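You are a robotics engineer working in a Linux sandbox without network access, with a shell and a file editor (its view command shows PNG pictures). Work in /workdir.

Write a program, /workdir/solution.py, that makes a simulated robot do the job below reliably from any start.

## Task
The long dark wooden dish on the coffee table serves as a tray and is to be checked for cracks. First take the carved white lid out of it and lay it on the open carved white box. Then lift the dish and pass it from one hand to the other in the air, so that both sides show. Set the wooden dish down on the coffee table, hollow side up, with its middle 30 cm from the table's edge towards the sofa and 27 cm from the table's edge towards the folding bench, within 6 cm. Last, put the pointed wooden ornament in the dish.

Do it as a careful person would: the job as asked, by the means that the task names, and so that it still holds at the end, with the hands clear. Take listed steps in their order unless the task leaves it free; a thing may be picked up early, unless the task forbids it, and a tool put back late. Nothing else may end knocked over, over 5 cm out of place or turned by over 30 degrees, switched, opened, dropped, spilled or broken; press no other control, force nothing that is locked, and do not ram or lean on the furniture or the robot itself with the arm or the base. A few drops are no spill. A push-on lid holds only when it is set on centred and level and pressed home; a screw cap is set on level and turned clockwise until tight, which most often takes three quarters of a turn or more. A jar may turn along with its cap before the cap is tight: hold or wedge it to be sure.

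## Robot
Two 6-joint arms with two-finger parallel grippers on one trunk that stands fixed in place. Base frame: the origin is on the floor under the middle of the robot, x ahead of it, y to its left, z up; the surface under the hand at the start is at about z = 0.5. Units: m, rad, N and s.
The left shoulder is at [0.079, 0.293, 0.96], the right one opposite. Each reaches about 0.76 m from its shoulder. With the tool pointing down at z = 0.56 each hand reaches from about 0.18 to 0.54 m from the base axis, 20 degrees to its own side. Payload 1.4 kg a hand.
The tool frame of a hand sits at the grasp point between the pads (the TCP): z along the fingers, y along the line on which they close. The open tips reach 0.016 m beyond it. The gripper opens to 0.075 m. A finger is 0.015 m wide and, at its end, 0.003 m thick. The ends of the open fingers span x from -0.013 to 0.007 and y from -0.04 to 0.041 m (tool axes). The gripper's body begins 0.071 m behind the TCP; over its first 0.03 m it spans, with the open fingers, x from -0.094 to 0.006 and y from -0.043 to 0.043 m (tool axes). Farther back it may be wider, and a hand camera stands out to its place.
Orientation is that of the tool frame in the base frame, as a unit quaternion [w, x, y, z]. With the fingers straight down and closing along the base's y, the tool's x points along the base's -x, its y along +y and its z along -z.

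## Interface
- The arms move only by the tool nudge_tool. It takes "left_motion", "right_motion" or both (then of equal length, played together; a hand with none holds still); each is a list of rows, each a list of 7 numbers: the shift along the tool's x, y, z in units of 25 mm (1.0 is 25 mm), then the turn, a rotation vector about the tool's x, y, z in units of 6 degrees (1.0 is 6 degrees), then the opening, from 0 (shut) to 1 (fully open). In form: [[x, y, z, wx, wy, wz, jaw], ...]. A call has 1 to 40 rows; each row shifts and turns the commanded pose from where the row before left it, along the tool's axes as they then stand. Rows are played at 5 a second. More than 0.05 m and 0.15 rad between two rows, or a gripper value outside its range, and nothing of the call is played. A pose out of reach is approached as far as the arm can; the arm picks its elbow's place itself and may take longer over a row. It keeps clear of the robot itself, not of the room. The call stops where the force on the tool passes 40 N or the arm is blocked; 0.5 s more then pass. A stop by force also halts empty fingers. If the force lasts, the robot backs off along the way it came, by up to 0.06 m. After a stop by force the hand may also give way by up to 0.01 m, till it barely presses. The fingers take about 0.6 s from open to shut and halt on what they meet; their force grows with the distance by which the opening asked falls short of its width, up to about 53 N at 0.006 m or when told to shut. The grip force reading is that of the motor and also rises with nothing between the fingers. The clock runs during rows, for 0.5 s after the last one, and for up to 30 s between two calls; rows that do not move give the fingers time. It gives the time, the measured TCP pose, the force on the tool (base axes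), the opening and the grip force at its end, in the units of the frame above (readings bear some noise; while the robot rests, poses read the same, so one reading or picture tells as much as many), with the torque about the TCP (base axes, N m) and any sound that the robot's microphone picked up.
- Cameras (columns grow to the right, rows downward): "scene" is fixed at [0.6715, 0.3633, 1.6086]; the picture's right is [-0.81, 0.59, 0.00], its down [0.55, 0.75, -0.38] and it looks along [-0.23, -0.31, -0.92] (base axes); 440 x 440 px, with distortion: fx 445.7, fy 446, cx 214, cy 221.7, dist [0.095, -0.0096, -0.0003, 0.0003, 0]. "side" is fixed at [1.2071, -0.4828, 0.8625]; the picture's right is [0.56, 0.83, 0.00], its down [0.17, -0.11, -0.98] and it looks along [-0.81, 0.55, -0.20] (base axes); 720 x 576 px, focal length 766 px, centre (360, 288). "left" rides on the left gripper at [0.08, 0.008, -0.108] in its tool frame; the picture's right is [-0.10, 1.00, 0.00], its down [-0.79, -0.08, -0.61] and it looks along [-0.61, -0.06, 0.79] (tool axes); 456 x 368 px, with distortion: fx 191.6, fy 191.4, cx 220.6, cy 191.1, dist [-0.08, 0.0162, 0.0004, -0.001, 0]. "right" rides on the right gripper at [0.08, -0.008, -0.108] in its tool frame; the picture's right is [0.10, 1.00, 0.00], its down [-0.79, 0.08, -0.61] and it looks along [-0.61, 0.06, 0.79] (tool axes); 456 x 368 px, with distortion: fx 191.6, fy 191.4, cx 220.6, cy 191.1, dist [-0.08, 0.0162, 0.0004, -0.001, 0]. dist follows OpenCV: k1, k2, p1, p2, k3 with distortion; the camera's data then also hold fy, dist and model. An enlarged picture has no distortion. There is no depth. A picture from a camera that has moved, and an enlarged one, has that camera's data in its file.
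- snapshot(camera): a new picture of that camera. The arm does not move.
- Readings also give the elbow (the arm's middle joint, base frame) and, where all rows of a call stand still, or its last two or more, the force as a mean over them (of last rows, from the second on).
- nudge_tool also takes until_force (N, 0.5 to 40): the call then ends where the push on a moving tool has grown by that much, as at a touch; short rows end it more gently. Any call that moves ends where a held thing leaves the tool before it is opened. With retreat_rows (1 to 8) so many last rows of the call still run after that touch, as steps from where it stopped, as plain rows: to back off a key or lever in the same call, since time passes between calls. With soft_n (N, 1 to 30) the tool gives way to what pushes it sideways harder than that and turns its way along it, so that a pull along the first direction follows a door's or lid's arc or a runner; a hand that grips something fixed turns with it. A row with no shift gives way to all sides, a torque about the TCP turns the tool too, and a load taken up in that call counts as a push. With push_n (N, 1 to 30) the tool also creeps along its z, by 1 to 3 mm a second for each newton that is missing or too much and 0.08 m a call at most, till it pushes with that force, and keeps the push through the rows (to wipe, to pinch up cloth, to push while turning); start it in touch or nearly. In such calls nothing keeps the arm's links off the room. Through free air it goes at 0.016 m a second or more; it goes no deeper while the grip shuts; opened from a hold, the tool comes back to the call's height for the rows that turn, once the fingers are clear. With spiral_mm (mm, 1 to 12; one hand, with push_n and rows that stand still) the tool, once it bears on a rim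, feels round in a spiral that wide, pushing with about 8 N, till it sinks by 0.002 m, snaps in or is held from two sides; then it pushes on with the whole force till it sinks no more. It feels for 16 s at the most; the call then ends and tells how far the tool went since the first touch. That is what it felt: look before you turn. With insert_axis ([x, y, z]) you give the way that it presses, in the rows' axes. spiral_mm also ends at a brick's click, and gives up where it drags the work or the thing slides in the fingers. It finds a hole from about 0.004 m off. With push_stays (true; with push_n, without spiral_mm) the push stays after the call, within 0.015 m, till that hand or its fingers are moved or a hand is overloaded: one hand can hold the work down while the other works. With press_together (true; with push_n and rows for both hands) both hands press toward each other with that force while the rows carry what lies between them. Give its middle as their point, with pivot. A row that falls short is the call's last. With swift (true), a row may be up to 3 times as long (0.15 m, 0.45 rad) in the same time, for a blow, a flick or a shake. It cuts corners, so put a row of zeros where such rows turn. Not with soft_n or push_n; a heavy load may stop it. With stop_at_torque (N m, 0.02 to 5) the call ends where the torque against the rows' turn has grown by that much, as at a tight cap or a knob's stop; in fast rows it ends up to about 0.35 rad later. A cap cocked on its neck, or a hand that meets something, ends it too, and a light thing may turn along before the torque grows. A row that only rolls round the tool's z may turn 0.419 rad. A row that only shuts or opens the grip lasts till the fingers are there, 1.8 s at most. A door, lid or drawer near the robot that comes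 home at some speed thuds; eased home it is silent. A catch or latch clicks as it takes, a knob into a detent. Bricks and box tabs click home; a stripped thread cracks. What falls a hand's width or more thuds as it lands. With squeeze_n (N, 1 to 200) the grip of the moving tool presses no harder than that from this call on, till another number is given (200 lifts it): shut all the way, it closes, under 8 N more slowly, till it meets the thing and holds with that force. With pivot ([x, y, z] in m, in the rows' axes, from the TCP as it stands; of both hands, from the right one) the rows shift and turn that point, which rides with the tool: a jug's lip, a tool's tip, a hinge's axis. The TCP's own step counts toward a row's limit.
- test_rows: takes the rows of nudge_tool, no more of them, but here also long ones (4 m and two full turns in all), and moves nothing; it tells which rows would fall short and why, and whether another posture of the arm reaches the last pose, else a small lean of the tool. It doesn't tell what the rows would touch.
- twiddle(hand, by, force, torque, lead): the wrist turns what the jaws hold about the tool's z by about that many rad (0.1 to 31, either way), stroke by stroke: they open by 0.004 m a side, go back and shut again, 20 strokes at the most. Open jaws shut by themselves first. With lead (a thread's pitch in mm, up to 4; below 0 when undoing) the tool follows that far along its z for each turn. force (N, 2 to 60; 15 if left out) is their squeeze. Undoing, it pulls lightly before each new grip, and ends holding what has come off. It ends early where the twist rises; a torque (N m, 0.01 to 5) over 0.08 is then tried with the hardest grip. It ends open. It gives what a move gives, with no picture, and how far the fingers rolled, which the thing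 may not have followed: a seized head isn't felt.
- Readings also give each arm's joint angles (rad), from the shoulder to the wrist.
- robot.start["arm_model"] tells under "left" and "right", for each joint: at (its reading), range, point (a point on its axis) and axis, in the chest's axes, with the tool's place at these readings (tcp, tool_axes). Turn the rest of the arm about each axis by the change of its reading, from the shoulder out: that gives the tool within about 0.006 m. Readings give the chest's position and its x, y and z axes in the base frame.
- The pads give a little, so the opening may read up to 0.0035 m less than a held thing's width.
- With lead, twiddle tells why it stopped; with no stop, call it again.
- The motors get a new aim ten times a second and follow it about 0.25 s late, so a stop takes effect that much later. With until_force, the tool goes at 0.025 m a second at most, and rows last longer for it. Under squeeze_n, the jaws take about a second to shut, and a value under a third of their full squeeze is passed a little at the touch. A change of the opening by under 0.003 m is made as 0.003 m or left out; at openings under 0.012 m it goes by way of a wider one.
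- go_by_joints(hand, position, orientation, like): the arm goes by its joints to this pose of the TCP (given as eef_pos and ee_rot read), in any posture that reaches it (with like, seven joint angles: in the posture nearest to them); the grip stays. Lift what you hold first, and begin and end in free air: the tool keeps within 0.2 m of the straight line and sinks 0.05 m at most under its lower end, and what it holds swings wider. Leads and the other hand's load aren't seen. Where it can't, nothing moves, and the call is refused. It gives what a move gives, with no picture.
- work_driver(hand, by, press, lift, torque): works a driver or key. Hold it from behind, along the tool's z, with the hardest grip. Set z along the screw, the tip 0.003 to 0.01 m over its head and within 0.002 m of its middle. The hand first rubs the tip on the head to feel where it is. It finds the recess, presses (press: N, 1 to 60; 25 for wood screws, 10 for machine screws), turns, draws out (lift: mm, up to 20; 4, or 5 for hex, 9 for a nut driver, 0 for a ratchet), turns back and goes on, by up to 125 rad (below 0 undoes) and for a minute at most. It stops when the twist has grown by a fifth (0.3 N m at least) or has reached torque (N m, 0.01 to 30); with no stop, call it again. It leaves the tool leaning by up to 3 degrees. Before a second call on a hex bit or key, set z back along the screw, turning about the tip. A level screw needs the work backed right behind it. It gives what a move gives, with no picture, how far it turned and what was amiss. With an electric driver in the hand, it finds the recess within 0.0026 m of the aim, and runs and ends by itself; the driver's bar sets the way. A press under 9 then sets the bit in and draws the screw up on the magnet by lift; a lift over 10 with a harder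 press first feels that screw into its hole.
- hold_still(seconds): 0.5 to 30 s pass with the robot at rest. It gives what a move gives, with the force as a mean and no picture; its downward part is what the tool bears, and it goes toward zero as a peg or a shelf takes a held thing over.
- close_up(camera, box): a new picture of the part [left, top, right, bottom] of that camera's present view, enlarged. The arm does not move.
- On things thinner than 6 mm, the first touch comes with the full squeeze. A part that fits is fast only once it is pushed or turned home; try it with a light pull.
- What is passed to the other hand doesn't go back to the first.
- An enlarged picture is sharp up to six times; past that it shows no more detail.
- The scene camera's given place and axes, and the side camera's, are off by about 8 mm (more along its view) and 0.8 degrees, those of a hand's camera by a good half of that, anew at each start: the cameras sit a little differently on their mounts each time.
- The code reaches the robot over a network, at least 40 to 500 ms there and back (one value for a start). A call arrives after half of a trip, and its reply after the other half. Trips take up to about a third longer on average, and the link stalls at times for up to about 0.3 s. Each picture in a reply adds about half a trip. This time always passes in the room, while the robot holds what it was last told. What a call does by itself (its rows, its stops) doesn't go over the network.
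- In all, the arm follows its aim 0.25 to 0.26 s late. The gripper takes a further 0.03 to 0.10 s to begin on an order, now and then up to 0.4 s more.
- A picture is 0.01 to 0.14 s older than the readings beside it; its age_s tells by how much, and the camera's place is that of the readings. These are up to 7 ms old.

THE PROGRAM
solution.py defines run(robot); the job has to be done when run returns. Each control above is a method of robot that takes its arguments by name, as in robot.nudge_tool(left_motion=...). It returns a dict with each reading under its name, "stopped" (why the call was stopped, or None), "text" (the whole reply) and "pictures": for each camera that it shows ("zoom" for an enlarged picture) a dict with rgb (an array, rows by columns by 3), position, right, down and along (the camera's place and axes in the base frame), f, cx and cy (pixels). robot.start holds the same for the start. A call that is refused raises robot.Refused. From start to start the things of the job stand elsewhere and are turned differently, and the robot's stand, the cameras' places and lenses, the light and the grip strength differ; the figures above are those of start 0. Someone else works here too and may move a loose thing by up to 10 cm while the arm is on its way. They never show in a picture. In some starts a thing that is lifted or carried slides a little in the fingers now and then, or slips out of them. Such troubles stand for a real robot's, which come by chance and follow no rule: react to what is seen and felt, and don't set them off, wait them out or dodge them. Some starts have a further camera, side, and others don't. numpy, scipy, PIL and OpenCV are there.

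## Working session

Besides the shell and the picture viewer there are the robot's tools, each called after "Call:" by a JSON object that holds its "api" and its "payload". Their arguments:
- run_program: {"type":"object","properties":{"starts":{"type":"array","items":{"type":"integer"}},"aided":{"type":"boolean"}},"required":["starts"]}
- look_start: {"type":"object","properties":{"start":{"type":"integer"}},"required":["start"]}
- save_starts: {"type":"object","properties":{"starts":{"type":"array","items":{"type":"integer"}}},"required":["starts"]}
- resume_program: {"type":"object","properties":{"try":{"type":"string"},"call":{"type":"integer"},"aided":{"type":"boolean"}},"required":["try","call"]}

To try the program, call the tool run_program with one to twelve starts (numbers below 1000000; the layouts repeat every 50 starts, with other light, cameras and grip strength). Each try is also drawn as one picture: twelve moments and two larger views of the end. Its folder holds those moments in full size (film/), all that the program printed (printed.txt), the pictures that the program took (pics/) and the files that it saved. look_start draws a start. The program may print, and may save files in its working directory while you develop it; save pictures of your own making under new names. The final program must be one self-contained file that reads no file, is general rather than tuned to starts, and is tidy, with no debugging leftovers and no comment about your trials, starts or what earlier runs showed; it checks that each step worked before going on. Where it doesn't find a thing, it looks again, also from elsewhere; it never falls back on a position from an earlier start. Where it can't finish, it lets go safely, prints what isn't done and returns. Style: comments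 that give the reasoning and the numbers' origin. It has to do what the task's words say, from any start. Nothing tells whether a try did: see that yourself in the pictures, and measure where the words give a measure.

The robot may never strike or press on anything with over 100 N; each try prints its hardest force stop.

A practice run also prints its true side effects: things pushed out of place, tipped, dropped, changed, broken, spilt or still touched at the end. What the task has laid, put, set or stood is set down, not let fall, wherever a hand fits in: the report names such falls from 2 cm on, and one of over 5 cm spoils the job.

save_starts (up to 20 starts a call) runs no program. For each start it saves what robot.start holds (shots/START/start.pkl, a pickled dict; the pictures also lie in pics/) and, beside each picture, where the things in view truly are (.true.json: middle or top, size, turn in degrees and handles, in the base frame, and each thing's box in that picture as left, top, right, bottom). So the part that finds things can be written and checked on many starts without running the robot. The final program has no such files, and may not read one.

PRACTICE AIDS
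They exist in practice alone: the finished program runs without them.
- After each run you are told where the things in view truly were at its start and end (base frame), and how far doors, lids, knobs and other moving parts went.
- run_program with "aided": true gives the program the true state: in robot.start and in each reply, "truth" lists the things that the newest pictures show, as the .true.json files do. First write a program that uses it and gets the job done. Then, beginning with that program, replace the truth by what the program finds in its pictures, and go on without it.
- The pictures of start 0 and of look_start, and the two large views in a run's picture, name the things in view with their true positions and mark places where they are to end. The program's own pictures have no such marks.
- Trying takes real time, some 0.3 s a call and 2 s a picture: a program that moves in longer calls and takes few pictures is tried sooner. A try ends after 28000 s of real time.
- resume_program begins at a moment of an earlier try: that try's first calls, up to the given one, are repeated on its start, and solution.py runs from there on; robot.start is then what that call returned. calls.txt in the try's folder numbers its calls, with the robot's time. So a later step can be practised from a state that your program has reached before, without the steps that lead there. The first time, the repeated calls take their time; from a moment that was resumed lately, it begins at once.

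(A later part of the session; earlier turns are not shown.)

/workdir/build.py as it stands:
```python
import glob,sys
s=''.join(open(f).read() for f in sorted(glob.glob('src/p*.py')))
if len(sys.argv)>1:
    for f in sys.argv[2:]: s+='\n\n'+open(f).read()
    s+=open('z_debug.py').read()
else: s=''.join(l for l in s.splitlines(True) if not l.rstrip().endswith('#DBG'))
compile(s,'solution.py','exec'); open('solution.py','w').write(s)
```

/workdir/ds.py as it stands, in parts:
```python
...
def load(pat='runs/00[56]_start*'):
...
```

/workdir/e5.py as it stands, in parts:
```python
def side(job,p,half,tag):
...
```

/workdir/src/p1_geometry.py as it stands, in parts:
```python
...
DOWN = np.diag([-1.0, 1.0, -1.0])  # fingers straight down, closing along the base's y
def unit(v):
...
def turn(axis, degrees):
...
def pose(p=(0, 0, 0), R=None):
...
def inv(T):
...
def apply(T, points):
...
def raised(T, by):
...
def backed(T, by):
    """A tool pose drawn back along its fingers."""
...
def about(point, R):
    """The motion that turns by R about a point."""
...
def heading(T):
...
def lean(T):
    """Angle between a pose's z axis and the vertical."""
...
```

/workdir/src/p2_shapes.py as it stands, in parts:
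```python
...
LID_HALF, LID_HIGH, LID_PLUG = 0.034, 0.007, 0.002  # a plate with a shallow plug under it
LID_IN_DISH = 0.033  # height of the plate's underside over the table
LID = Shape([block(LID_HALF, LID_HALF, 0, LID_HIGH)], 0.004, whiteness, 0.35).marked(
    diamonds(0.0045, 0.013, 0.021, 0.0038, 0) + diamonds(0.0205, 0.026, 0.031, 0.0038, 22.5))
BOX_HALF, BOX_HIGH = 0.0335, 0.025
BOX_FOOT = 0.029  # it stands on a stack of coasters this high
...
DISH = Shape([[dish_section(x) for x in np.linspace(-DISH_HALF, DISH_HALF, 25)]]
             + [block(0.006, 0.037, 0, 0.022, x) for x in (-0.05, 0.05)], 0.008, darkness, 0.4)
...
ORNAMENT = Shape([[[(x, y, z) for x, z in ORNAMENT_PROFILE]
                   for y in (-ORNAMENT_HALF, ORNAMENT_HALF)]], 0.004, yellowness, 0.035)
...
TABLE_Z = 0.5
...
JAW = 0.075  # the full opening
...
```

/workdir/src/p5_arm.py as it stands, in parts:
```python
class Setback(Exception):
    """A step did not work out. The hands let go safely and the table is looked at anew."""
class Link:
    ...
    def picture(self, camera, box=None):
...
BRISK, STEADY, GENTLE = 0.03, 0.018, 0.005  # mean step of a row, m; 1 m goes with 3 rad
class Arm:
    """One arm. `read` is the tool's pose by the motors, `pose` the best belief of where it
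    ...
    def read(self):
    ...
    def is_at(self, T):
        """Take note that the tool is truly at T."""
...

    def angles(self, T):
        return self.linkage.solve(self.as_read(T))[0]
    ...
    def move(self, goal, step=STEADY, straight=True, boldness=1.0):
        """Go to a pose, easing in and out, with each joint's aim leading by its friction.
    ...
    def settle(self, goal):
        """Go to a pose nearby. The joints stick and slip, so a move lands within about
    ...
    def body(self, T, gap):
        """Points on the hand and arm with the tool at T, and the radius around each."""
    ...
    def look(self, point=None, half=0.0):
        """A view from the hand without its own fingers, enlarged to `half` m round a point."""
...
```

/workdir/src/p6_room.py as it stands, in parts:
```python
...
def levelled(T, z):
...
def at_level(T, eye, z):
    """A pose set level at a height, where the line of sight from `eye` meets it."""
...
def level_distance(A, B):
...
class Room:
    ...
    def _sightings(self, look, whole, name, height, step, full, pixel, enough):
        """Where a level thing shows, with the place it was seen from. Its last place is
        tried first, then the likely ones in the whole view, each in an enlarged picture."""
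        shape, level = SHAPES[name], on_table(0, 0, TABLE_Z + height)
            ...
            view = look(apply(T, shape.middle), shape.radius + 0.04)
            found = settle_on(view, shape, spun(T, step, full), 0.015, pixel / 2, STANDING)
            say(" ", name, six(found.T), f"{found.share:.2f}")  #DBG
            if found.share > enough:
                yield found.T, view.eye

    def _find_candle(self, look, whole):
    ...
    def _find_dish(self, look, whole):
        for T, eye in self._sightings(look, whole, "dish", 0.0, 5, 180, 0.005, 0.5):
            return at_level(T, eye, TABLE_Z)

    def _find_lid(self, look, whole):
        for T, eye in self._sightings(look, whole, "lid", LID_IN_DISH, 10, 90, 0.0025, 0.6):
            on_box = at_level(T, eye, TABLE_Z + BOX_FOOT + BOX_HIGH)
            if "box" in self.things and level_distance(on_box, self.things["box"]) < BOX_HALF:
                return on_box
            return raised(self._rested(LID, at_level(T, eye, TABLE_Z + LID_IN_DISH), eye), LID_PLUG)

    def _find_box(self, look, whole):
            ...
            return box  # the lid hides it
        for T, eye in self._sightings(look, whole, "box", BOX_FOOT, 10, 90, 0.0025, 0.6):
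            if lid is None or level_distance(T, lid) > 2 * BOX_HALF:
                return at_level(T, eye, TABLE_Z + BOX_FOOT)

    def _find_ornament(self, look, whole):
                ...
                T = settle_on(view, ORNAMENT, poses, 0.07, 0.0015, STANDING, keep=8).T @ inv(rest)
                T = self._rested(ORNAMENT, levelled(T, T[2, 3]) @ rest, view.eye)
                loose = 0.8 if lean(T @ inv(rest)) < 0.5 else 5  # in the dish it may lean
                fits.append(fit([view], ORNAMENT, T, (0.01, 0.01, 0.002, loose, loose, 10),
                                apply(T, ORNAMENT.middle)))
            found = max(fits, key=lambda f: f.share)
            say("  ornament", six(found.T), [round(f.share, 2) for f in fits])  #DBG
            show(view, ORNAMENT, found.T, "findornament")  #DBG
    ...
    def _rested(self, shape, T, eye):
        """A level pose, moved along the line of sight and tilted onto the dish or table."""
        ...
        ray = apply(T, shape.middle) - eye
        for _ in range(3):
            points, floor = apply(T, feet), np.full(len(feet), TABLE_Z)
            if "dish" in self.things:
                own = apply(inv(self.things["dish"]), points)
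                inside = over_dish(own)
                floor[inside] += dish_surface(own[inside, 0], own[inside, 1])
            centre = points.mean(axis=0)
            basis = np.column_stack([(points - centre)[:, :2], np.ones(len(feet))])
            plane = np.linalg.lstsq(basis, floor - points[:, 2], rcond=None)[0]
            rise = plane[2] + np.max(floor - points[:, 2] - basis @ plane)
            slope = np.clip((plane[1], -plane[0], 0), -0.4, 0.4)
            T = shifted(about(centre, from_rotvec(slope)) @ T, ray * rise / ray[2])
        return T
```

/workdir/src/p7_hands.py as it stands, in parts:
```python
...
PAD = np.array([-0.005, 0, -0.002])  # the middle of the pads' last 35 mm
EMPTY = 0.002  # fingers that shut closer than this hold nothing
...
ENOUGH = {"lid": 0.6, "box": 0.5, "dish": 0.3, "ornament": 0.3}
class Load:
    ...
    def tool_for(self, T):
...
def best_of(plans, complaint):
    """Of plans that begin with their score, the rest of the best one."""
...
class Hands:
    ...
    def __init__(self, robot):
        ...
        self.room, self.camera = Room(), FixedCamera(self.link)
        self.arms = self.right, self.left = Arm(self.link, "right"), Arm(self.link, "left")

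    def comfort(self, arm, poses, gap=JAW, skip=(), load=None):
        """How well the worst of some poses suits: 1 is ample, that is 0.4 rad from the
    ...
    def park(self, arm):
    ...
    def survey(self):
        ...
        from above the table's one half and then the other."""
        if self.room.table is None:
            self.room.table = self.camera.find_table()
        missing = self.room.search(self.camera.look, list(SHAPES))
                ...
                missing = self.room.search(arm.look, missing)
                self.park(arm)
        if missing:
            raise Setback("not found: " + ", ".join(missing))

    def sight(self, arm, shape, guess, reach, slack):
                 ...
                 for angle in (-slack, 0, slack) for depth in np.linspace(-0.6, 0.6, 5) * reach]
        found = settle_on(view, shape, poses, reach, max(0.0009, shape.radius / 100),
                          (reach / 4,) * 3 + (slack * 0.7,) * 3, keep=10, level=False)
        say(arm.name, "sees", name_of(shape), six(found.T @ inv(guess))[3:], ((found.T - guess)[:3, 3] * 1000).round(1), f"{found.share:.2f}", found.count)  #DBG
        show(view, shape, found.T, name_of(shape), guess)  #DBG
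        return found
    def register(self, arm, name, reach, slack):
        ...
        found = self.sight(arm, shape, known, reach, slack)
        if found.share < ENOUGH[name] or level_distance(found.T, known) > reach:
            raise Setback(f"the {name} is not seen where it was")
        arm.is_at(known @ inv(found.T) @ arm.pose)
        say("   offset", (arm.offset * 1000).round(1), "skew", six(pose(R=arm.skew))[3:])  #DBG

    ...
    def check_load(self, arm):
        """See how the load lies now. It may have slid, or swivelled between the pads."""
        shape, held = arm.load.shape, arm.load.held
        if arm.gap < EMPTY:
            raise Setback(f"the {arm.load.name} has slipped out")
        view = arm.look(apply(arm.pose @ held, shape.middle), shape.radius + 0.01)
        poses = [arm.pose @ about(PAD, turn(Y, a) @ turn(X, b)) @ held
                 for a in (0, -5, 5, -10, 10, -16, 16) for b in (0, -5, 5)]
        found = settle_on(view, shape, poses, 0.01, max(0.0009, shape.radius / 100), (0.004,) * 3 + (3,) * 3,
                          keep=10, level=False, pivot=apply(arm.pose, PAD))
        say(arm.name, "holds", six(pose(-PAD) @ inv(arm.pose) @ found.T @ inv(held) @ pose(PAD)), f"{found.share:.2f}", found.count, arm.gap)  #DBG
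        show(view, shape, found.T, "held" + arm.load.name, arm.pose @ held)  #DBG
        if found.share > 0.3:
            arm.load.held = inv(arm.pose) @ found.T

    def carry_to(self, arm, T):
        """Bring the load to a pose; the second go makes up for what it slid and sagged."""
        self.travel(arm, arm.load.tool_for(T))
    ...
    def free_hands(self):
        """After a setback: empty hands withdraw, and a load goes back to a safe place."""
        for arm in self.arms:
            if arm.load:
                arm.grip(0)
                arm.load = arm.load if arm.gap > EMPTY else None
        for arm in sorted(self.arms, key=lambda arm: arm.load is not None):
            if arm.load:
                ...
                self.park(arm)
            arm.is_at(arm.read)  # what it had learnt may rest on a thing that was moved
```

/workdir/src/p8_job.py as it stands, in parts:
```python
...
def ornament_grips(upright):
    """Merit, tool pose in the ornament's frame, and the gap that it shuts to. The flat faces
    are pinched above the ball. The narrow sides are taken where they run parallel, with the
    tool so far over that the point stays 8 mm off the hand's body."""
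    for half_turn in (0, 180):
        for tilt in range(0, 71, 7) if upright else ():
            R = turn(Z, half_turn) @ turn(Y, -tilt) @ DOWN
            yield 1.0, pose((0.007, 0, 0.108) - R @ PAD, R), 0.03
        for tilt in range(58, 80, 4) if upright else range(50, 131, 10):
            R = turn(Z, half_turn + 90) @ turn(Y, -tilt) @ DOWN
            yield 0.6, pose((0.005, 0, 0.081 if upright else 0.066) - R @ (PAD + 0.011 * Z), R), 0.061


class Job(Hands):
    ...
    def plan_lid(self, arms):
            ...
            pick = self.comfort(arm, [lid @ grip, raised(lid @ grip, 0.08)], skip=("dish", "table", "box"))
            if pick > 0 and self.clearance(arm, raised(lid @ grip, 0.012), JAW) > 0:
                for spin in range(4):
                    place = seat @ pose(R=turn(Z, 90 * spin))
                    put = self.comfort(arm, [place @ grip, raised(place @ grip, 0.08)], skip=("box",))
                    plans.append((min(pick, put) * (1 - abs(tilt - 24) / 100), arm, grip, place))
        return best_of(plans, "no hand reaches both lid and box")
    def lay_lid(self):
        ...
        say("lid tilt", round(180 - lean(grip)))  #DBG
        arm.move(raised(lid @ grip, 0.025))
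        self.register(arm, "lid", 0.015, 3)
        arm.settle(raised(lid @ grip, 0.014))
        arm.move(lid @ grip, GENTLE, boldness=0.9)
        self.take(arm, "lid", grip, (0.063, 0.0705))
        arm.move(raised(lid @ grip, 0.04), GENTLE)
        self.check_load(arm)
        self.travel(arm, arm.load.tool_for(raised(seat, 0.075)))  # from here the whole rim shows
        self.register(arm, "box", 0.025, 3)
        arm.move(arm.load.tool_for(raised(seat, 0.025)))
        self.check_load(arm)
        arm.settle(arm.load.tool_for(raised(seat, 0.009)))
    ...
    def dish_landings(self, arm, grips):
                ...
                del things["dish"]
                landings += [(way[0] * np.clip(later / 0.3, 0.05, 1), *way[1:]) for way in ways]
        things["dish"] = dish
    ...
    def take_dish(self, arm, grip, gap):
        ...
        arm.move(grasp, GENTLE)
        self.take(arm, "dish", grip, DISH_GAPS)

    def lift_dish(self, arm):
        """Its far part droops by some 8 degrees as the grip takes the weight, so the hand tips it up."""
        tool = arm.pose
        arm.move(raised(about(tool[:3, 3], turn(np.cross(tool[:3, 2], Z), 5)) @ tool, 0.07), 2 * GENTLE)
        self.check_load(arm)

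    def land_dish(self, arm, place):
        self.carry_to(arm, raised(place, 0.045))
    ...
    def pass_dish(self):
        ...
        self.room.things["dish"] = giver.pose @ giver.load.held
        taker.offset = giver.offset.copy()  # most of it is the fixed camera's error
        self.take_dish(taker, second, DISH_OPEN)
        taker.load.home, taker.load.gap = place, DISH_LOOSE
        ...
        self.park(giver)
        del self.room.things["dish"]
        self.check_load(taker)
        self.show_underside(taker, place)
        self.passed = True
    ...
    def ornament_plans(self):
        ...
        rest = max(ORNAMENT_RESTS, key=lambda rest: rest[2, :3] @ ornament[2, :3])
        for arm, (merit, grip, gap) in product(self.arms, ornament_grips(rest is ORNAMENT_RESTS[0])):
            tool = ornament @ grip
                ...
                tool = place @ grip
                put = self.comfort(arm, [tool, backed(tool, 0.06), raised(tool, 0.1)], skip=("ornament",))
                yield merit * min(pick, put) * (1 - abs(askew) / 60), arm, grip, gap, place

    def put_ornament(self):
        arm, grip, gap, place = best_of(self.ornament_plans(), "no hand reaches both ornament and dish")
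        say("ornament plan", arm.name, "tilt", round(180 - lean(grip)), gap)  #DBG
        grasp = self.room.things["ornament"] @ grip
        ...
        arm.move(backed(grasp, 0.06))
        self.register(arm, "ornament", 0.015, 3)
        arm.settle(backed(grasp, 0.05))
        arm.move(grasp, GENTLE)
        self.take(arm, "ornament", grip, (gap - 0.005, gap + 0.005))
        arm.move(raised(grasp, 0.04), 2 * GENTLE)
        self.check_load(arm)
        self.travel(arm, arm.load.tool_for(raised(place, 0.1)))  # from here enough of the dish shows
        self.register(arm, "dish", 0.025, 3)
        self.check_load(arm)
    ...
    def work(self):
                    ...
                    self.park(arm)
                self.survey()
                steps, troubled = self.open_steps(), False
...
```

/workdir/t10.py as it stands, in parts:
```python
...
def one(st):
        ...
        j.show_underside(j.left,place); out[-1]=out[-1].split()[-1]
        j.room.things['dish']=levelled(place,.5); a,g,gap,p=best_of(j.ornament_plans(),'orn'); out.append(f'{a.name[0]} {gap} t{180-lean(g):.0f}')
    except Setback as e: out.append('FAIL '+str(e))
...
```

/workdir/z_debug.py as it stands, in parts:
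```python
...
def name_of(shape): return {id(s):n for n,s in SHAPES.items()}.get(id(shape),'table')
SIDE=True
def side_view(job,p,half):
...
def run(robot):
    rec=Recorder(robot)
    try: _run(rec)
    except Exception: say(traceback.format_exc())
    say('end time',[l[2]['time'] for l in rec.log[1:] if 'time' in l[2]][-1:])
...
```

View /workdir/v/a.jpg

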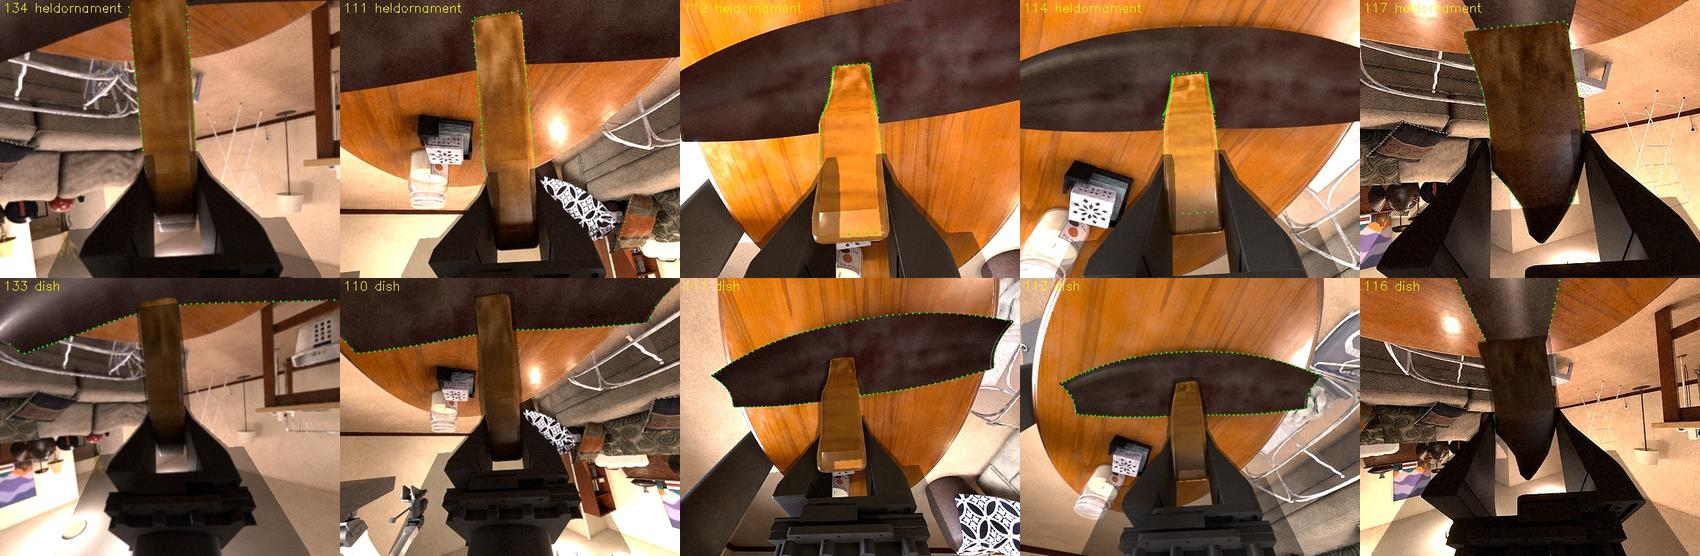

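```bash
cd /workdir && cat > ed.py <<'EOF'
def ed(name,*pairs):
    import glob
    p=glob.glob(f'/workdir/src/{name}*.py')[0] if not name.endswith('.py') else name
    s=open(p).read()
    for a,b in zip(pairs[::2],pairs[1::2]):
        assert s.count(a)==1,(s.count(a),a)
        s=s.replace(a,b)
    open(p,'w').write(s)
EOF
python - <<'EOF'
from ed import ed
ed('p6','''            found = settle_on(view, shape, spun(T, step, full), 0.015, pixel / 2, STANDING)
            say(" ", name, six(found.T), f"{found.share:.2f}")  #DBG
            if found.share > enough:
                yield found.T, view.eye
''','''            found = settle_on(view, shape, spun(T, step, full), 0.015, pixel / 2, STANDING)
            say(" ", name, six(found.T), f"{found.share:.2f}")  #DBG
            if found.share > enough:
                yield found.T, view
''','''        """Where a level thing shows, with the place it was seen from. Its last place is
        tried first, then the likely ones in the whole view, each in an enlarged picture."""''',
'''        """Where a level thing shows, with the enlarged view that it shows in. Its last
        place is tried first, then the likely ones in the whole view."""''',
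'''        for T, eye in self._sightings(look, whole, "dish", 0.0, 5, 180, 0.005, 0.5):
            return at_level(T, eye, TABLE_Z)''','''        for T, view in self._sightings(look, whole, "dish", 0.0, 5, 180, 0.005, 0.45):
            return at_level(T, view.eye, TABLE_Z)''',
'''        for T, eye in self._sightings(look, whole, "lid", LID_IN_DISH, 10, 90, 0.0025, 0.6):
            on_box = at_level(T, eye, TABLE_Z + BOX_FOOT + BOX_HIGH)
            if "box" in self.things and level_distance(on_box, self.things["box"]) < BOX_HALF:
                return on_box
            return raised(self._rested(LID, at_level(T, eye, TABLE_Z + LID_IN_DISH), eye), LID_PLUG)
''','''        """It may lie aslant, so a rough match is put on its support and then fitted afresh."""
        for seen, view in self._sightings(look, whole, "lid", LID_IN_DISH, 10, 90, 0.0025, 0.22):
            T = at_level(seen, view.eye, TABLE_Z + BOX_FOOT + BOX_HIGH + LID_PLUG)
            if "box" not in self.things or level_distance(T, self.things["box"]) > BOX_HALF:
                T = at_level(seen, view.eye, TABLE_Z + LID_IN_DISH)
                T = raised(self._rested(LID, T, view.eye), LID_PLUG)
            poses = [T @ pose(R=turn(Z, angle)) for angle in range(-40, 50, 10)]
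            found = settle_on(view, LID, poses, 0.01, 0.001, (0.01, 0.01, 0.001, 3, 3, 10))
            say("  lid again", six(found.T), f"{found.share:.2f}")  #DBG
            if found.share > 0.55:
                return pose(found.T[:3, 3], T[:3, :3] @ turn(Z, heading(inv(T) @ found.T)))
''',
'''        for T, eye in self._sightings(look, whole, "box", BOX_FOOT, 10, 90, 0.0025, 0.6):
            if lid is None or level_distance(T, lid) > 2 * BOX_HALF:
                return at_level(T, eye, TABLE_Z + BOX_FOOT)''','''        for T, view in self._sightings(look, whole, "box", BOX_FOOT, 10, 90, 0.0025, 0.55):
            if lid is None or level_distance(T, lid) > 2 * BOX_HALF:
                return at_level(T, view.eye, TABLE_Z + BOX_FOOT)''',
'''                T = self._rested(ORNAMENT, levelled(T, T[2, 3]) @ rest, view.eye)
                loose = 0.8 if lean(T @ inv(rest)) < 0.5 else 5  # in the dish it may lean
''','''                T = self._rested(ORNAMENT, levelled(T, T[2, 3]) @ rest, view.eye)
                loose = 0.5 if lean(T @ inv(rest)) < 0.5 else 5  # in the dish it may lean
''',"[round(f.share, 2) for f in fits]","np.array([f.share for f in fits]).round(2)")

ed('p5','''    def angles(self, T):''','''    def forget(self, offset):
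        """Start afresh from an offset: the arm's own error changes with its posture."""
        self.offset, self.skew = offset, np.eye(3)

    def angles(self, T):''')

ed('p7','''        self.arms = self.right, self.left = Arm(self.link, "right"), Arm(self.link, "left")
''','''        self.arms = self.right, self.left = Arm(self.link, "right"), Arm(self.link, "left")
        self.offset = np.zeros(3)  # the part of the arms' offsets that is the fixed camera's
''','''        found = settle_on(view, shape, poses, reach, max(0.0009, shape.radius / 100),
                          (reach / 4,) * 3 + (slack * 0.7,) * 3, keep=10, level=False)
''','''        found = settle_on(view, shape, poses, reach, max(0.0009, shape.radius / 100),
                          (reach / 3,) * 3 + (slack / 2,) * 3, keep=10, level=False,
                          prior=guess, pivot=arm.pose[:3, 3])
''','''        if found.share < ENOUGH[name] or level_distance(found.T, known) > reach:
            raise Setback(f"the {name} is not seen where it was")
        arm.is_at(known @ inv(found.T) @ arm.pose)
''','''        truly = known @ inv(found.T) @ arm.pose
        if found.share < ENOUGH[name] or level_distance(truly, arm.pose) > reach:
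            raise Setback(f"the {name} is not seen where it was")
        arm.is_at(truly)
''','''        shape, held = arm.load.shape, arm.load.held
        if arm.gap < EMPTY:
            raise Setback(f"the {arm.load.name} has slipped out")
        view = arm.look(apply(arm.pose @ held, shape.middle), shape.radius + 0.01)
        poses = [arm.pose @ about(PAD, turn(Y, a) @ turn(X, b)) @ held
                 for a in (0, -5, 5, -10, 10, -16, 16) for b in (0, -5, 5)]
        found = settle_on(view, shape, poses, 0.01, max(0.0009, shape.radius / 100), (0.004,) * 3 + (3,) * 3,
                          keep=10, level=False, pivot=apply(arm.pose, PAD))
''','''        shape, held = arm.load.shape, arm.load.held
        if arm.gap < EMPTY:
            raise Setback(f"the {arm.load.name} has slipped out")
        guess, pad = arm.pose @ held, apply(arm.pose, PAD)
        if shape is DISH:  # the hand's own camera sees it edge on
            view = self.camera.look(apply(guess, shape.middle), shape.radius + 0.05)
            poses = [about(pad, turn(Z, angle)) @ guess for angle in range(-24, 25, 3)]
            found = settle_on(view, shape, poses, 0.035, 0.0025, (0.02, 0.02, 0.004, 1.5, 1.5, 15),
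                              keep=6, prior=guess, pivot=pad)
        else:
            view = arm.look(apply(guess, shape.middle), shape.radius + 0.01)
            poses = [arm.pose @ about(PAD, turn(Y, angle)) @ held for angle in range(-16, 17, 4)]
            found = settle_on(view, shape, poses, 0.012, 0.0009, (0.004,) * 3 + (3,) * 3,
                              keep=10, level=False, prior=guess, pivot=pad)
''','''            arm.is_at(arm.read)  # what it had learnt may rest on a thing that was moved
''','','''        if self.room.table is None:
''','''        for arm in self.arms:
            self.park(arm)
            arm.forget(self.offset)
        if self.room.table is None:
''','''                self.park(arm)
        if missing:''','''                self.park(arm)
                arm.forget(self.offset)
        if missing:''')

ed('p8','''            if pick > 0 and self.clearance(arm, raised(lid @ grip, 0.012), JAW) > 0:
''','''            # The fingers have 3.5 mm to spare on each side. The arm lands within 1 mm across
            # its own plane, but only within 4 mm along it.
            outward = unit((lid[:3, 3] - arm.linkage.base) * (1, 1, 0))
            pick *= 1 - 0.8 * ((lid @ grip)[:3, 1] @ outward) ** 4
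            if pick > 0 and self.clearance(arm, raised(lid @ grip, 0.012), JAW) > 0:
''','''                    plans.append((min(pick, put) * (1 - abs(tilt - 24) / 100), arm, grip, place))''',
'''                    plans.append((pick * put * (1 - abs(tilt - 24) / 100), arm, grip, place))''',
'''        arm.move(raised(lid @ grip, 0.025))
        self.register(arm, "lid", 0.015, 3)
        arm.settle(raised(lid @ grip, 0.014))
        arm.move(lid @ grip, GENTLE, boldness=0.9)
        self.take(arm, "lid", grip, (0.063, 0.0705))
''','''        for _ in range(3):
            arm.move(raised(lid @ grip, 0.025))
            self.register(arm, "lid", 0.015, 3)
            arm.settle(raised(lid @ grip, 0.014))
            arm.move(lid @ grip, GENTLE, boldness=0.9)
            say("at lid", six(inv(lid @ grip) @ arm.pose))  #DBG
            if arm.pose[2, 3] < (lid @ grip)[2, 3] + 0.005:
                break
        else:
            raise Setback("a finger keeps landing on the lid")
        self.take(arm, "lid", grip, (0.063, 0.0705))
''','''        self.register(arm, "box", 0.025, 3)
''','''        self.register(arm, "box", 0.025, 3)
        self.offset = arm.offset * (1, 1, 0)
''','''        self.take(arm, "dish", grip, DISH_GAPS)

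    def lift_dish(self, arm):
        """Its far part droops by some 8 degrees as the grip takes the weight, so the hand tips it up."""
        tool = arm.pose
        arm.move(raised(about(tool[:3, 3], turn(np.cross(tool[:3, 2], Z), 5)) @ tool, 0.07), 2 * GENTLE)
        self.check_load(arm)
''','''        self.take(arm, "dish", grip, DISH_GAPS)
        # The pads give, so the dish droops by about 5 degrees once they bear its weight.
        pad, dish = apply(arm.pose, PAD), arm.pose @ arm.load.held
        arm.load.held = inv(arm.pose) @ about(pad, turn(np.cross(Z, dish[:3, 3] - pad), 5)) @ dish

    def lift_dish(self, arm):
        arm.move(arm.load.tool_for(raised(arm.load.home, 0.07)), 2 * GENTLE)
        self.check_load(arm)
''','''        taker.offset = giver.offset.copy()  # most of it is the fixed camera's error
''','','''        del self.room.things["dish"]
        self.check_load(taker)
''','''        del self.room.things["dish"]
        self.check_load(taker)
''','''    """Merit, tool pose in the ornament's frame, and the gap that it shuts to. The flat faces
    are pinched above the ball. The narrow sides are taken where they run parallel, with the
    tool so far over that the point stays 8 mm off the hand's body."""
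    for half_turn in (0, 180):
        for tilt in range(0, 71, 7) if upright else ():
            R = turn(Z, half_turn) @ turn(Y, -tilt) @ DOWN
            yield 1.0, pose((0.007, 0, 0.108) - R @ PAD, R), 0.03
        for tilt in range(58, 80, 4) if upright else range(50, 131, 10):
            R = turn(Z, half_turn + 90) @ turn(Y, -tilt) @ DOWN
            yield 0.6, pose((0.005, 0, 0.081 if upright else 0.066) - R @ (PAD + 0.011 * Z), R), 0.061
''','''    """Merit, tool pose in the ornament's frame, and the gaps that it may shut to. The flat
    faces are pinched above the ball; at the end of the arm's reach, askew by their edges.
    The narrow sides are taken where they run parallel, with the tool so far over that the
    point stays 8 mm off the hand's body."""
    for half_turn in (0, 180):
        for askew, tilt in product((0, -20, 20, -40, 40), range(0, 71, 7)) if upright else ():
            if not askew or tilt > 50:
                R = turn(Z, half_turn + askew) @ turn(Y, -tilt) @ DOWN
                yield 0.2 if askew else 1.0, pose((0.007, 0, 0.108) - R @ PAD, R), (0.025, 0.06 if askew else 0.035)
        for tilt in range(58, 80, 4) if upright else range(50, 131, 10):
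            R = turn(Z, half_turn + 90) @ turn(Y, -tilt) @ DOWN
            yield 0.6, pose((0.005, 0, 0.081 if upright else 0.066) - R @ (PAD + 0.011 * Z), R), (0.055, 0.069)
''','for arm, (merit, grip, gap) in product','for arm, (merit, grip, gaps) in product',
'arm, grip, gap, place\n\n','arm, grip, gaps, place\n\n',
'''        arm, grip, gap, place = best_of(self.ornament_plans(), "no hand reaches both ornament and dish")
        say("ornament plan", arm.name, "tilt", round(180 - lean(grip)), gap)  #DBG''','''        arm, grip, gaps, place = best_of(self.ornament_plans(), "no hand reaches both ornament and dish")
        say("ornament plan", arm.name, "tilt", round(180 - lean(grip)), gaps)  #DBG''',
'''        self.register(arm, "ornament", 0.015, 3)''','''        self.register(arm, "ornament", 0.02, 3)''',
'(gap - 0.005, gap + 0.005))','gaps)',
'''        self.travel(arm, arm.load.tool_for(raised(place, 0.1)))  # from here enough of the dish shows
''','''        self.travel(arm, backed(arm.load.tool_for(raised(place, 0.03)), 0.08))  # from here the dish shows
''','''put = self.comfort(arm, [tool, backed(tool, 0.06), raised(tool, 0.1)], skip=("ornament",))''',
'''put = self.comfort(arm, [tool, backed(tool, 0.07), backed(raised(tool, 0.03), 0.08)], skip=("ornament",))''',
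'''                for arm in self.arms:
                    self.park(arm)
                self.survey()''','''                self.survey()''')
EOF
sed -i 's/{a.name\[0\]} {gap} t/{a.name[0]} {gap[1]} t/' t10.py; python t13.py; OMP_NUM_THREADS=1 python t10.py 0 2 3 14 25 27 36; python build.py dev
```

```text
0 [0.682 0.157] 0.638 yaw 158  0.59  0.24  0.10  0.08  0.30  0.37  0.34  0.19  0.14  0.36  0.77  0.95
1 [0.637 0.141] 0.599 yaw 169  1.00  1.00  0.48  0.48  0.48  0.48  0.48  0.48  0.71  1.00  1.00  1.00
7 [0.606 0.092] 0.584 yaw 34  1.00  1.00  0.52  0.48  0.48  0.48  0.41  0.43  1.00  1.00  1.00  1.00
11 [0.606 0.027] 0.610 yaw 176  0.89  0.37  0.37  0.60  0.60  0.51  0.34  0.21  0.92  1.00  1.00  1.00
14 [0.634 0.21 ] 0.581 yaw 129  1.00  1.00  1.00  0.60  0.60  0.46  0.42  0.60  0.67  1.00  1.00  1.00
18 [0.626 0.119] 0.594 yaw 11  1.00  1.00  0.46  0.60  0.60  0.60  0.60  0.60  0.90  1.00  1.00  1.00
25 [0.678 0.071] 0.659 yaw 82  0.04  0.02  0.02 -1.00  0.11  0.15  0.04  0.00  0.04  0.12  0.45  0.50
29 [0.627 0.197] 0.576 yaw 41  1.00  1.00  1.00  0.48  0.48  0.48  0.48  0.48  0.84  1.00  1.00  1.00
30 [0.626 0.206] 0.574 yaw 107  1.00  1.00  1.00  0.60  0.60  0.39  0.36  0.60  0.89  1.00  1.00  1.00
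33 [0.673 0.119] 0.639 yaw 71  0.50  0.10  0.06  0.10  0.33  0.42  0.34  0.10  0.11  0.46  0.81  0.92
35 [0.618 0.114] 0.588 yaw 179  1.00  1.00  0.56  0.60  0.60  0.60  0.60  0.60  1.00  1.00  1.00  1.00
36 [0.59  0.055] 0.584 yaw 62  1.00  0.90  0.60  0.60  0.60  0.60  0.60  0.67  1.00  1.00  1.00  1.00
38 [0.623 0.148] 0.583 yaw 85  1.00  1.00  0.82  0.60  0.60  0.60  0.60  0.20  1.00  1.00  1.00  1.00
0 [0.49 0.38] [ 0.19 -0.22]  0.45|lid 36| 0.91| 0.59|meet [ 580 -120 730] 40 x -5 yaw 50 roll 8| 0.55|95| 0.9|l 0.035 t63 13s
2 [0.44 0.38] [ 0.12 -0.2 ]  0.68|lid 27| 0.93| 0.68|meet [ 580 -120 730] 40 x -5 yaw 50 roll 8| 0.55|95| 1.0|l 0.035 t21 13s
3 [0.44 0.28] [ 0.14 -0.11]  0.9|lid 15| 0.67| 0.64|meet [ 580 -120 730] 60 x -4 yaw 20 roll 8| 0.63|110| 0.43|l 0.069 t58 10s
14 [0.49 0.33] [ 0.14 -0.12]  0.73|lid 24| 0.91| 0.61|meet [ 580 -120 730] 40 x -5 yaw 50 roll 8| 0.56|110| 1.0|l 0.035 t63 10s
25 [0.49 0.28] [ 0.19 -0.21]  0.8|lid 21| 0.66| 0.23|meet [ 580 -120 730] 60 x -4 yaw 30 roll 8| 0.57|110| 0.12|l 0.069 t66 9s
27 [0.44 0.38] [ 0.11 -0.17]  0.68|lid 27| 0.93| 0.67|meet [ 580 -120 730] 40 x -5 yaw 50 roll 8| 0.55|95| 0.3|l 0.035 t21 11s
36 [0.44 0.23] [ 0.15 -0.17]  0.9|lid 15| 0.66| 0.61|meet [ 580 -120 730] 60 x -4 yaw 10 roll 8| 0.59|110| 0.32|l 0.069 t58 8s
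```

```bash
cd /workdir && python - <<'EOF'
from ed import ed
ed('p8','np.clip(later / 0.3, 0.05, 1)','np.clip(later / 0.6, 0.02, 1)')
ed('z_debug.py','''    try: _run(rec)
''','''    try:
        if 'RESUME' in globals():
            rec.start=pickle.load(open('/workdir/runs/'+RESUME[0]+'/rec.pkl','rb'))[0]; rec.log=[rec.start]
            job=Job(rec); job.link.readings=rec.hold_still(seconds=.5); job.passed=RESUME[1]
            for arm in job.arms: arm.aim=arm.read; arm.opening=min(1,arm.gap/JAW+0.002)
            print(RESUME[2](job) if len(RESUME)>2 else job.work())
        else: _run(rec)
''','SIDE=True','SIDE=globals().get("SIDE",False)')
EOF
echo "RESUME=('018_start3',False)" > x1.py; python build.py dev x1.py
```

```text
(no output)
```

Call:
{"api": "resume_program", "payload": {"try": "018_start3", "call": 26}}

```text
start 3: the program ran to its end; ended at 316 s after 242 calls; force stops 0; side effects: stone box lid was dropped, not set down; picture: runs/019_start3/film.png
truly, at the start (base frame, m): carved lid middle [0.495, -0.225, 0.535], turned -90.0 degrees; carved box middle [0.395, 0.001, 0.541], turned -79.0 degrees; wooden dish middle [0.495, -0.225, 0.546], turned -120.0 degrees; coffee table top [0.42, 0.28, 0.5], turned -90.0 degrees; wooden ornament middle [0.577, 0.166, 0.571], turned -93.0 degrees; glass lid middle [0.364, -0.13, 0.628], turned -90.0 degrees; glass coaster middle [0.397, 0.001, 0.526], turned -80.0 degrees; glass coaster middle [0.397, 0.002, 0.521], turned -81.0 degrees; jar candle middle [0.364, -0.13, 0.562], turned 148.0 degrees; glass coaster middle [0.397, 0.001, 0.516], turned -80.0 degrees; glass coaster middle [0.397, 0.002, 0.511], turned -82.0 degrees; coaster stand middle [0.397, 0.002,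 0.523], turned -81.0 degrees
truly, at the end (base frame, m): carved lid middle [0.506, -0.258, 0.535], turned -126.0 degrees; carved box middle [0.395, 0.001, 0.541], turned -79.0 degrees; wooden dish middle [0.494, -0.225, 0.546], turned -120.0 degrees; coffee table top [0.42, 0.28, 0.5], turned -90.0 degrees; wooden ornament middle [0.577, 0.166, 0.571], turned -93.0 degrees; glass lid middle [0.364, -0.13, 0.628], turned -90.0 degrees; jar candle middle [0.364, -0.13, 0.562], turned 148.0 degrees; glass coaster middle [0.397, 0.001, 0.526], turned -80.0 degrees; glass coaster middle [0.397, 0.002, 0.521], turned -81.0 degrees; glass coaster middle [0.397, 0.001, 0.516], turned -80.0 degrees; glass coaster middle [0.397, 0.002, 0.511], turned -82.0 degrees; coaster stand middle [0.397, 0.002, 0.523], turned -81.0 degrees
Setback: not found: lid
Setback: not found: lid
Setback: not found: lid
Setback: not found: lid
Setback: not found: lid
Setback: not found: lid
Setback: not found: lid
Setback: the right arm was stopped: stopped in row 9 (right hand): the held thing left the tool; the commanded pose is now the measured one
Setback: the lid is not seen where it was
Setback: the lid is not seen where it was
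Setback: the lid is not seen where it was
Setback: the lid is not seen where it was
Setback: the lid is not seen where it was
Setback: the lid is not seen where it was
['the lid is not on the box', 'the dish has not been passed from hand to hand', 'the dish is not at its place', 'the ornament is not in the dish']
```

```bash
cd /workdir && grep -E "lid|SETB|STEP|gap|offset|STOP" runs/019_start3/dbg.txt | grep -v "room" | sed -E 's/ +/ /g; s/\[ /[/g' | cut -c1-140 | awk 'NR<=12 || (NR>=95 && NR<=135)'; ls runs/019_start3/d*lid*
```

```text
[7] lid [467.7 -235.9 532.2 0.5 0.4 83. ] 0.57
[7] lid again [468.1 -237.2 534.3 -16.1 10.1 83.1] 0.49
[8] lid [403.3 -9. 535.3 0. 0. 10.6] 0.25
[8] lid again [396. -13.3 502.2 -0. 0.6 10.9] 0.19
[9] lid [344.2 -174.4 532.7 0. 0. 88.8] 0.07
[15] lid [405.4 -4.5 534. 1.4 0.2 10. ] 0.29
[15] lid again [401. 11.9 555.8 6.6 0.9 9.9] 0.28
[16] lid [461.3 -233.8 529.5 1.2 -0.1 10.9] 0.31
[16] lid again [463.6 -220.7 536.4 -11.3 -7.6 -0.9] 0.19
[17] lid [137. 183.4 533.5 -0. 0.1 80.8] 0.20
[22] lid [477.4 -245.8 529.9 0.1 0.2 82.1] 0.38
[22] lid again [480.7 -249.8 532.6 -18.6 3.9 75.8] 0.31
[129] lid [147.7 -132. 533.3 0. 0. 15.1] 0.17
[130] SETBACK not found: lid
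[133] lid [467.7 -235.9 532.3 0.4 0.4 82.8] 0.57
[133] lid again [468.1 -237.3 534.3 -16.5 10.9 82.8] 0.49
[134] lid [400.4 -10.3 530.2 -0. -0.1 10.8] 0.33
[134] lid again [405. -6.3 556. -1.6 1.2 10.8] 0.32
[135] lid [348.7 -177.2 533. -0. -0. 20.8] 0.06
[141] lid [405. -4.2 534.3 1.3 0.2 10. ] 0.29
[141] lid again [400.9 12.3 555.9 6.7 0.6 10.2] 0.29
[142] lid [460.8 -233.4 529.7 1.3 -0.2 11.3] 0.31
[142] lid again [463.2 -220.2 536.5 -9.9 -7.5 -0.6] 0.21
[143] lid [137.3 183.9 533.5 -0. 0.1 80.7] 0.21
[148] lid [476. -245.6 531.1 0.1 0.3 82. ] 0.36
[148] lid again [480. -249.6 532.8 -18.3 4.3 75.7] 0.32
[149] lid [415.6 -16. 532.4 0.1 0.3 11. ] 0.32
[149] lid again [406.1 -28.2 556.5 2.7 -2. 10. ] 0.27
[150] lid [155.6 -132.4 532.4 0. -0. 12.5] 0.16
[151] SETBACK not found: lid
[154] lid [467.7 -235.9 532.3 0.5 0.4 83. ] 0.58
[154] lid again [468.1 -237.2 534.3 -16.2 10.1 83.1] 0.49
[155] lid [400.5 -10.3 530.4 -0. -0.1 10.8] 0.32
[155] lid again [405. -6.3 556. -1.4 1.1 10.8] 0.32
[156] lid [343.7 -173.5 533.2 0. 0. 87.1] 0.07
[162] lid [405.5 -5.1 534. 1.3 0.1 10. ] 0.28
[162] lid again [401. 11.5 555.8 6.7 0.8 10. ] 0.27
[163] lid [461.2 -233.7 529.7 1.3 -0.2 11.2] 0.30
[163] lid again [463.3 -220.6 536.3 -10.4 -8.4 0.2] 0.19
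[164] lid [137. 183.3 533.5 -0. 0.1 80.8] 0.20
[169] lid [479.1 -245.9 535.5 0.2 -0.3 81.3] 0.39
[169] lid again [473.5 -244.8 533.6 16.8 12.7 79.8] 0.85
[170] STEP lay_lid
[173] right sees lid [6.6 8.2 -1.7] [-12.8 26.5 -3.2] 0.94 200
[173] offset [-0.7 -15. 6.3] skew [5. -9.3 -2. ]
[173] lid tilt 18
[175] right sees lid [0.3 0.3 -0.8] [-9.9 3.3 0.9] 0.92 200
[175] offset [9.1 -18.1 5.4] skew [5.1 -9.6 -2.9]
[177] at lid [-4.3 1.6 -4. 0.1 -0. 0. ]
[178] gap 0.0673 52.0
[181] STOPPED stopped in row 9 (right hand): the held thing left the tool; the commanded pose is now the measured one
[181] SETBACK the right arm was stopped: stopped in row 9 (right hand): the held thing left the tool; the commanded pose is now the measured
[187] lid [512.7 -268. 534. -0.7 0.2 52.1] 0.62
runs/019_start3/d173_lid.jpg
runs/019_start3/d175_lid.jpg
runs/019_start3/d180_heldlid.jpg
runs/019_start3/d192_lid.jpg
runs/019_start3/d202_lid.jpg
runs/019_start3/d212_lid.jpg
runs/019_start3/d222_lid.jpg
runs/019_start3/d232_lid.jpg
runs/019_start3/d242_lid.jpg
```

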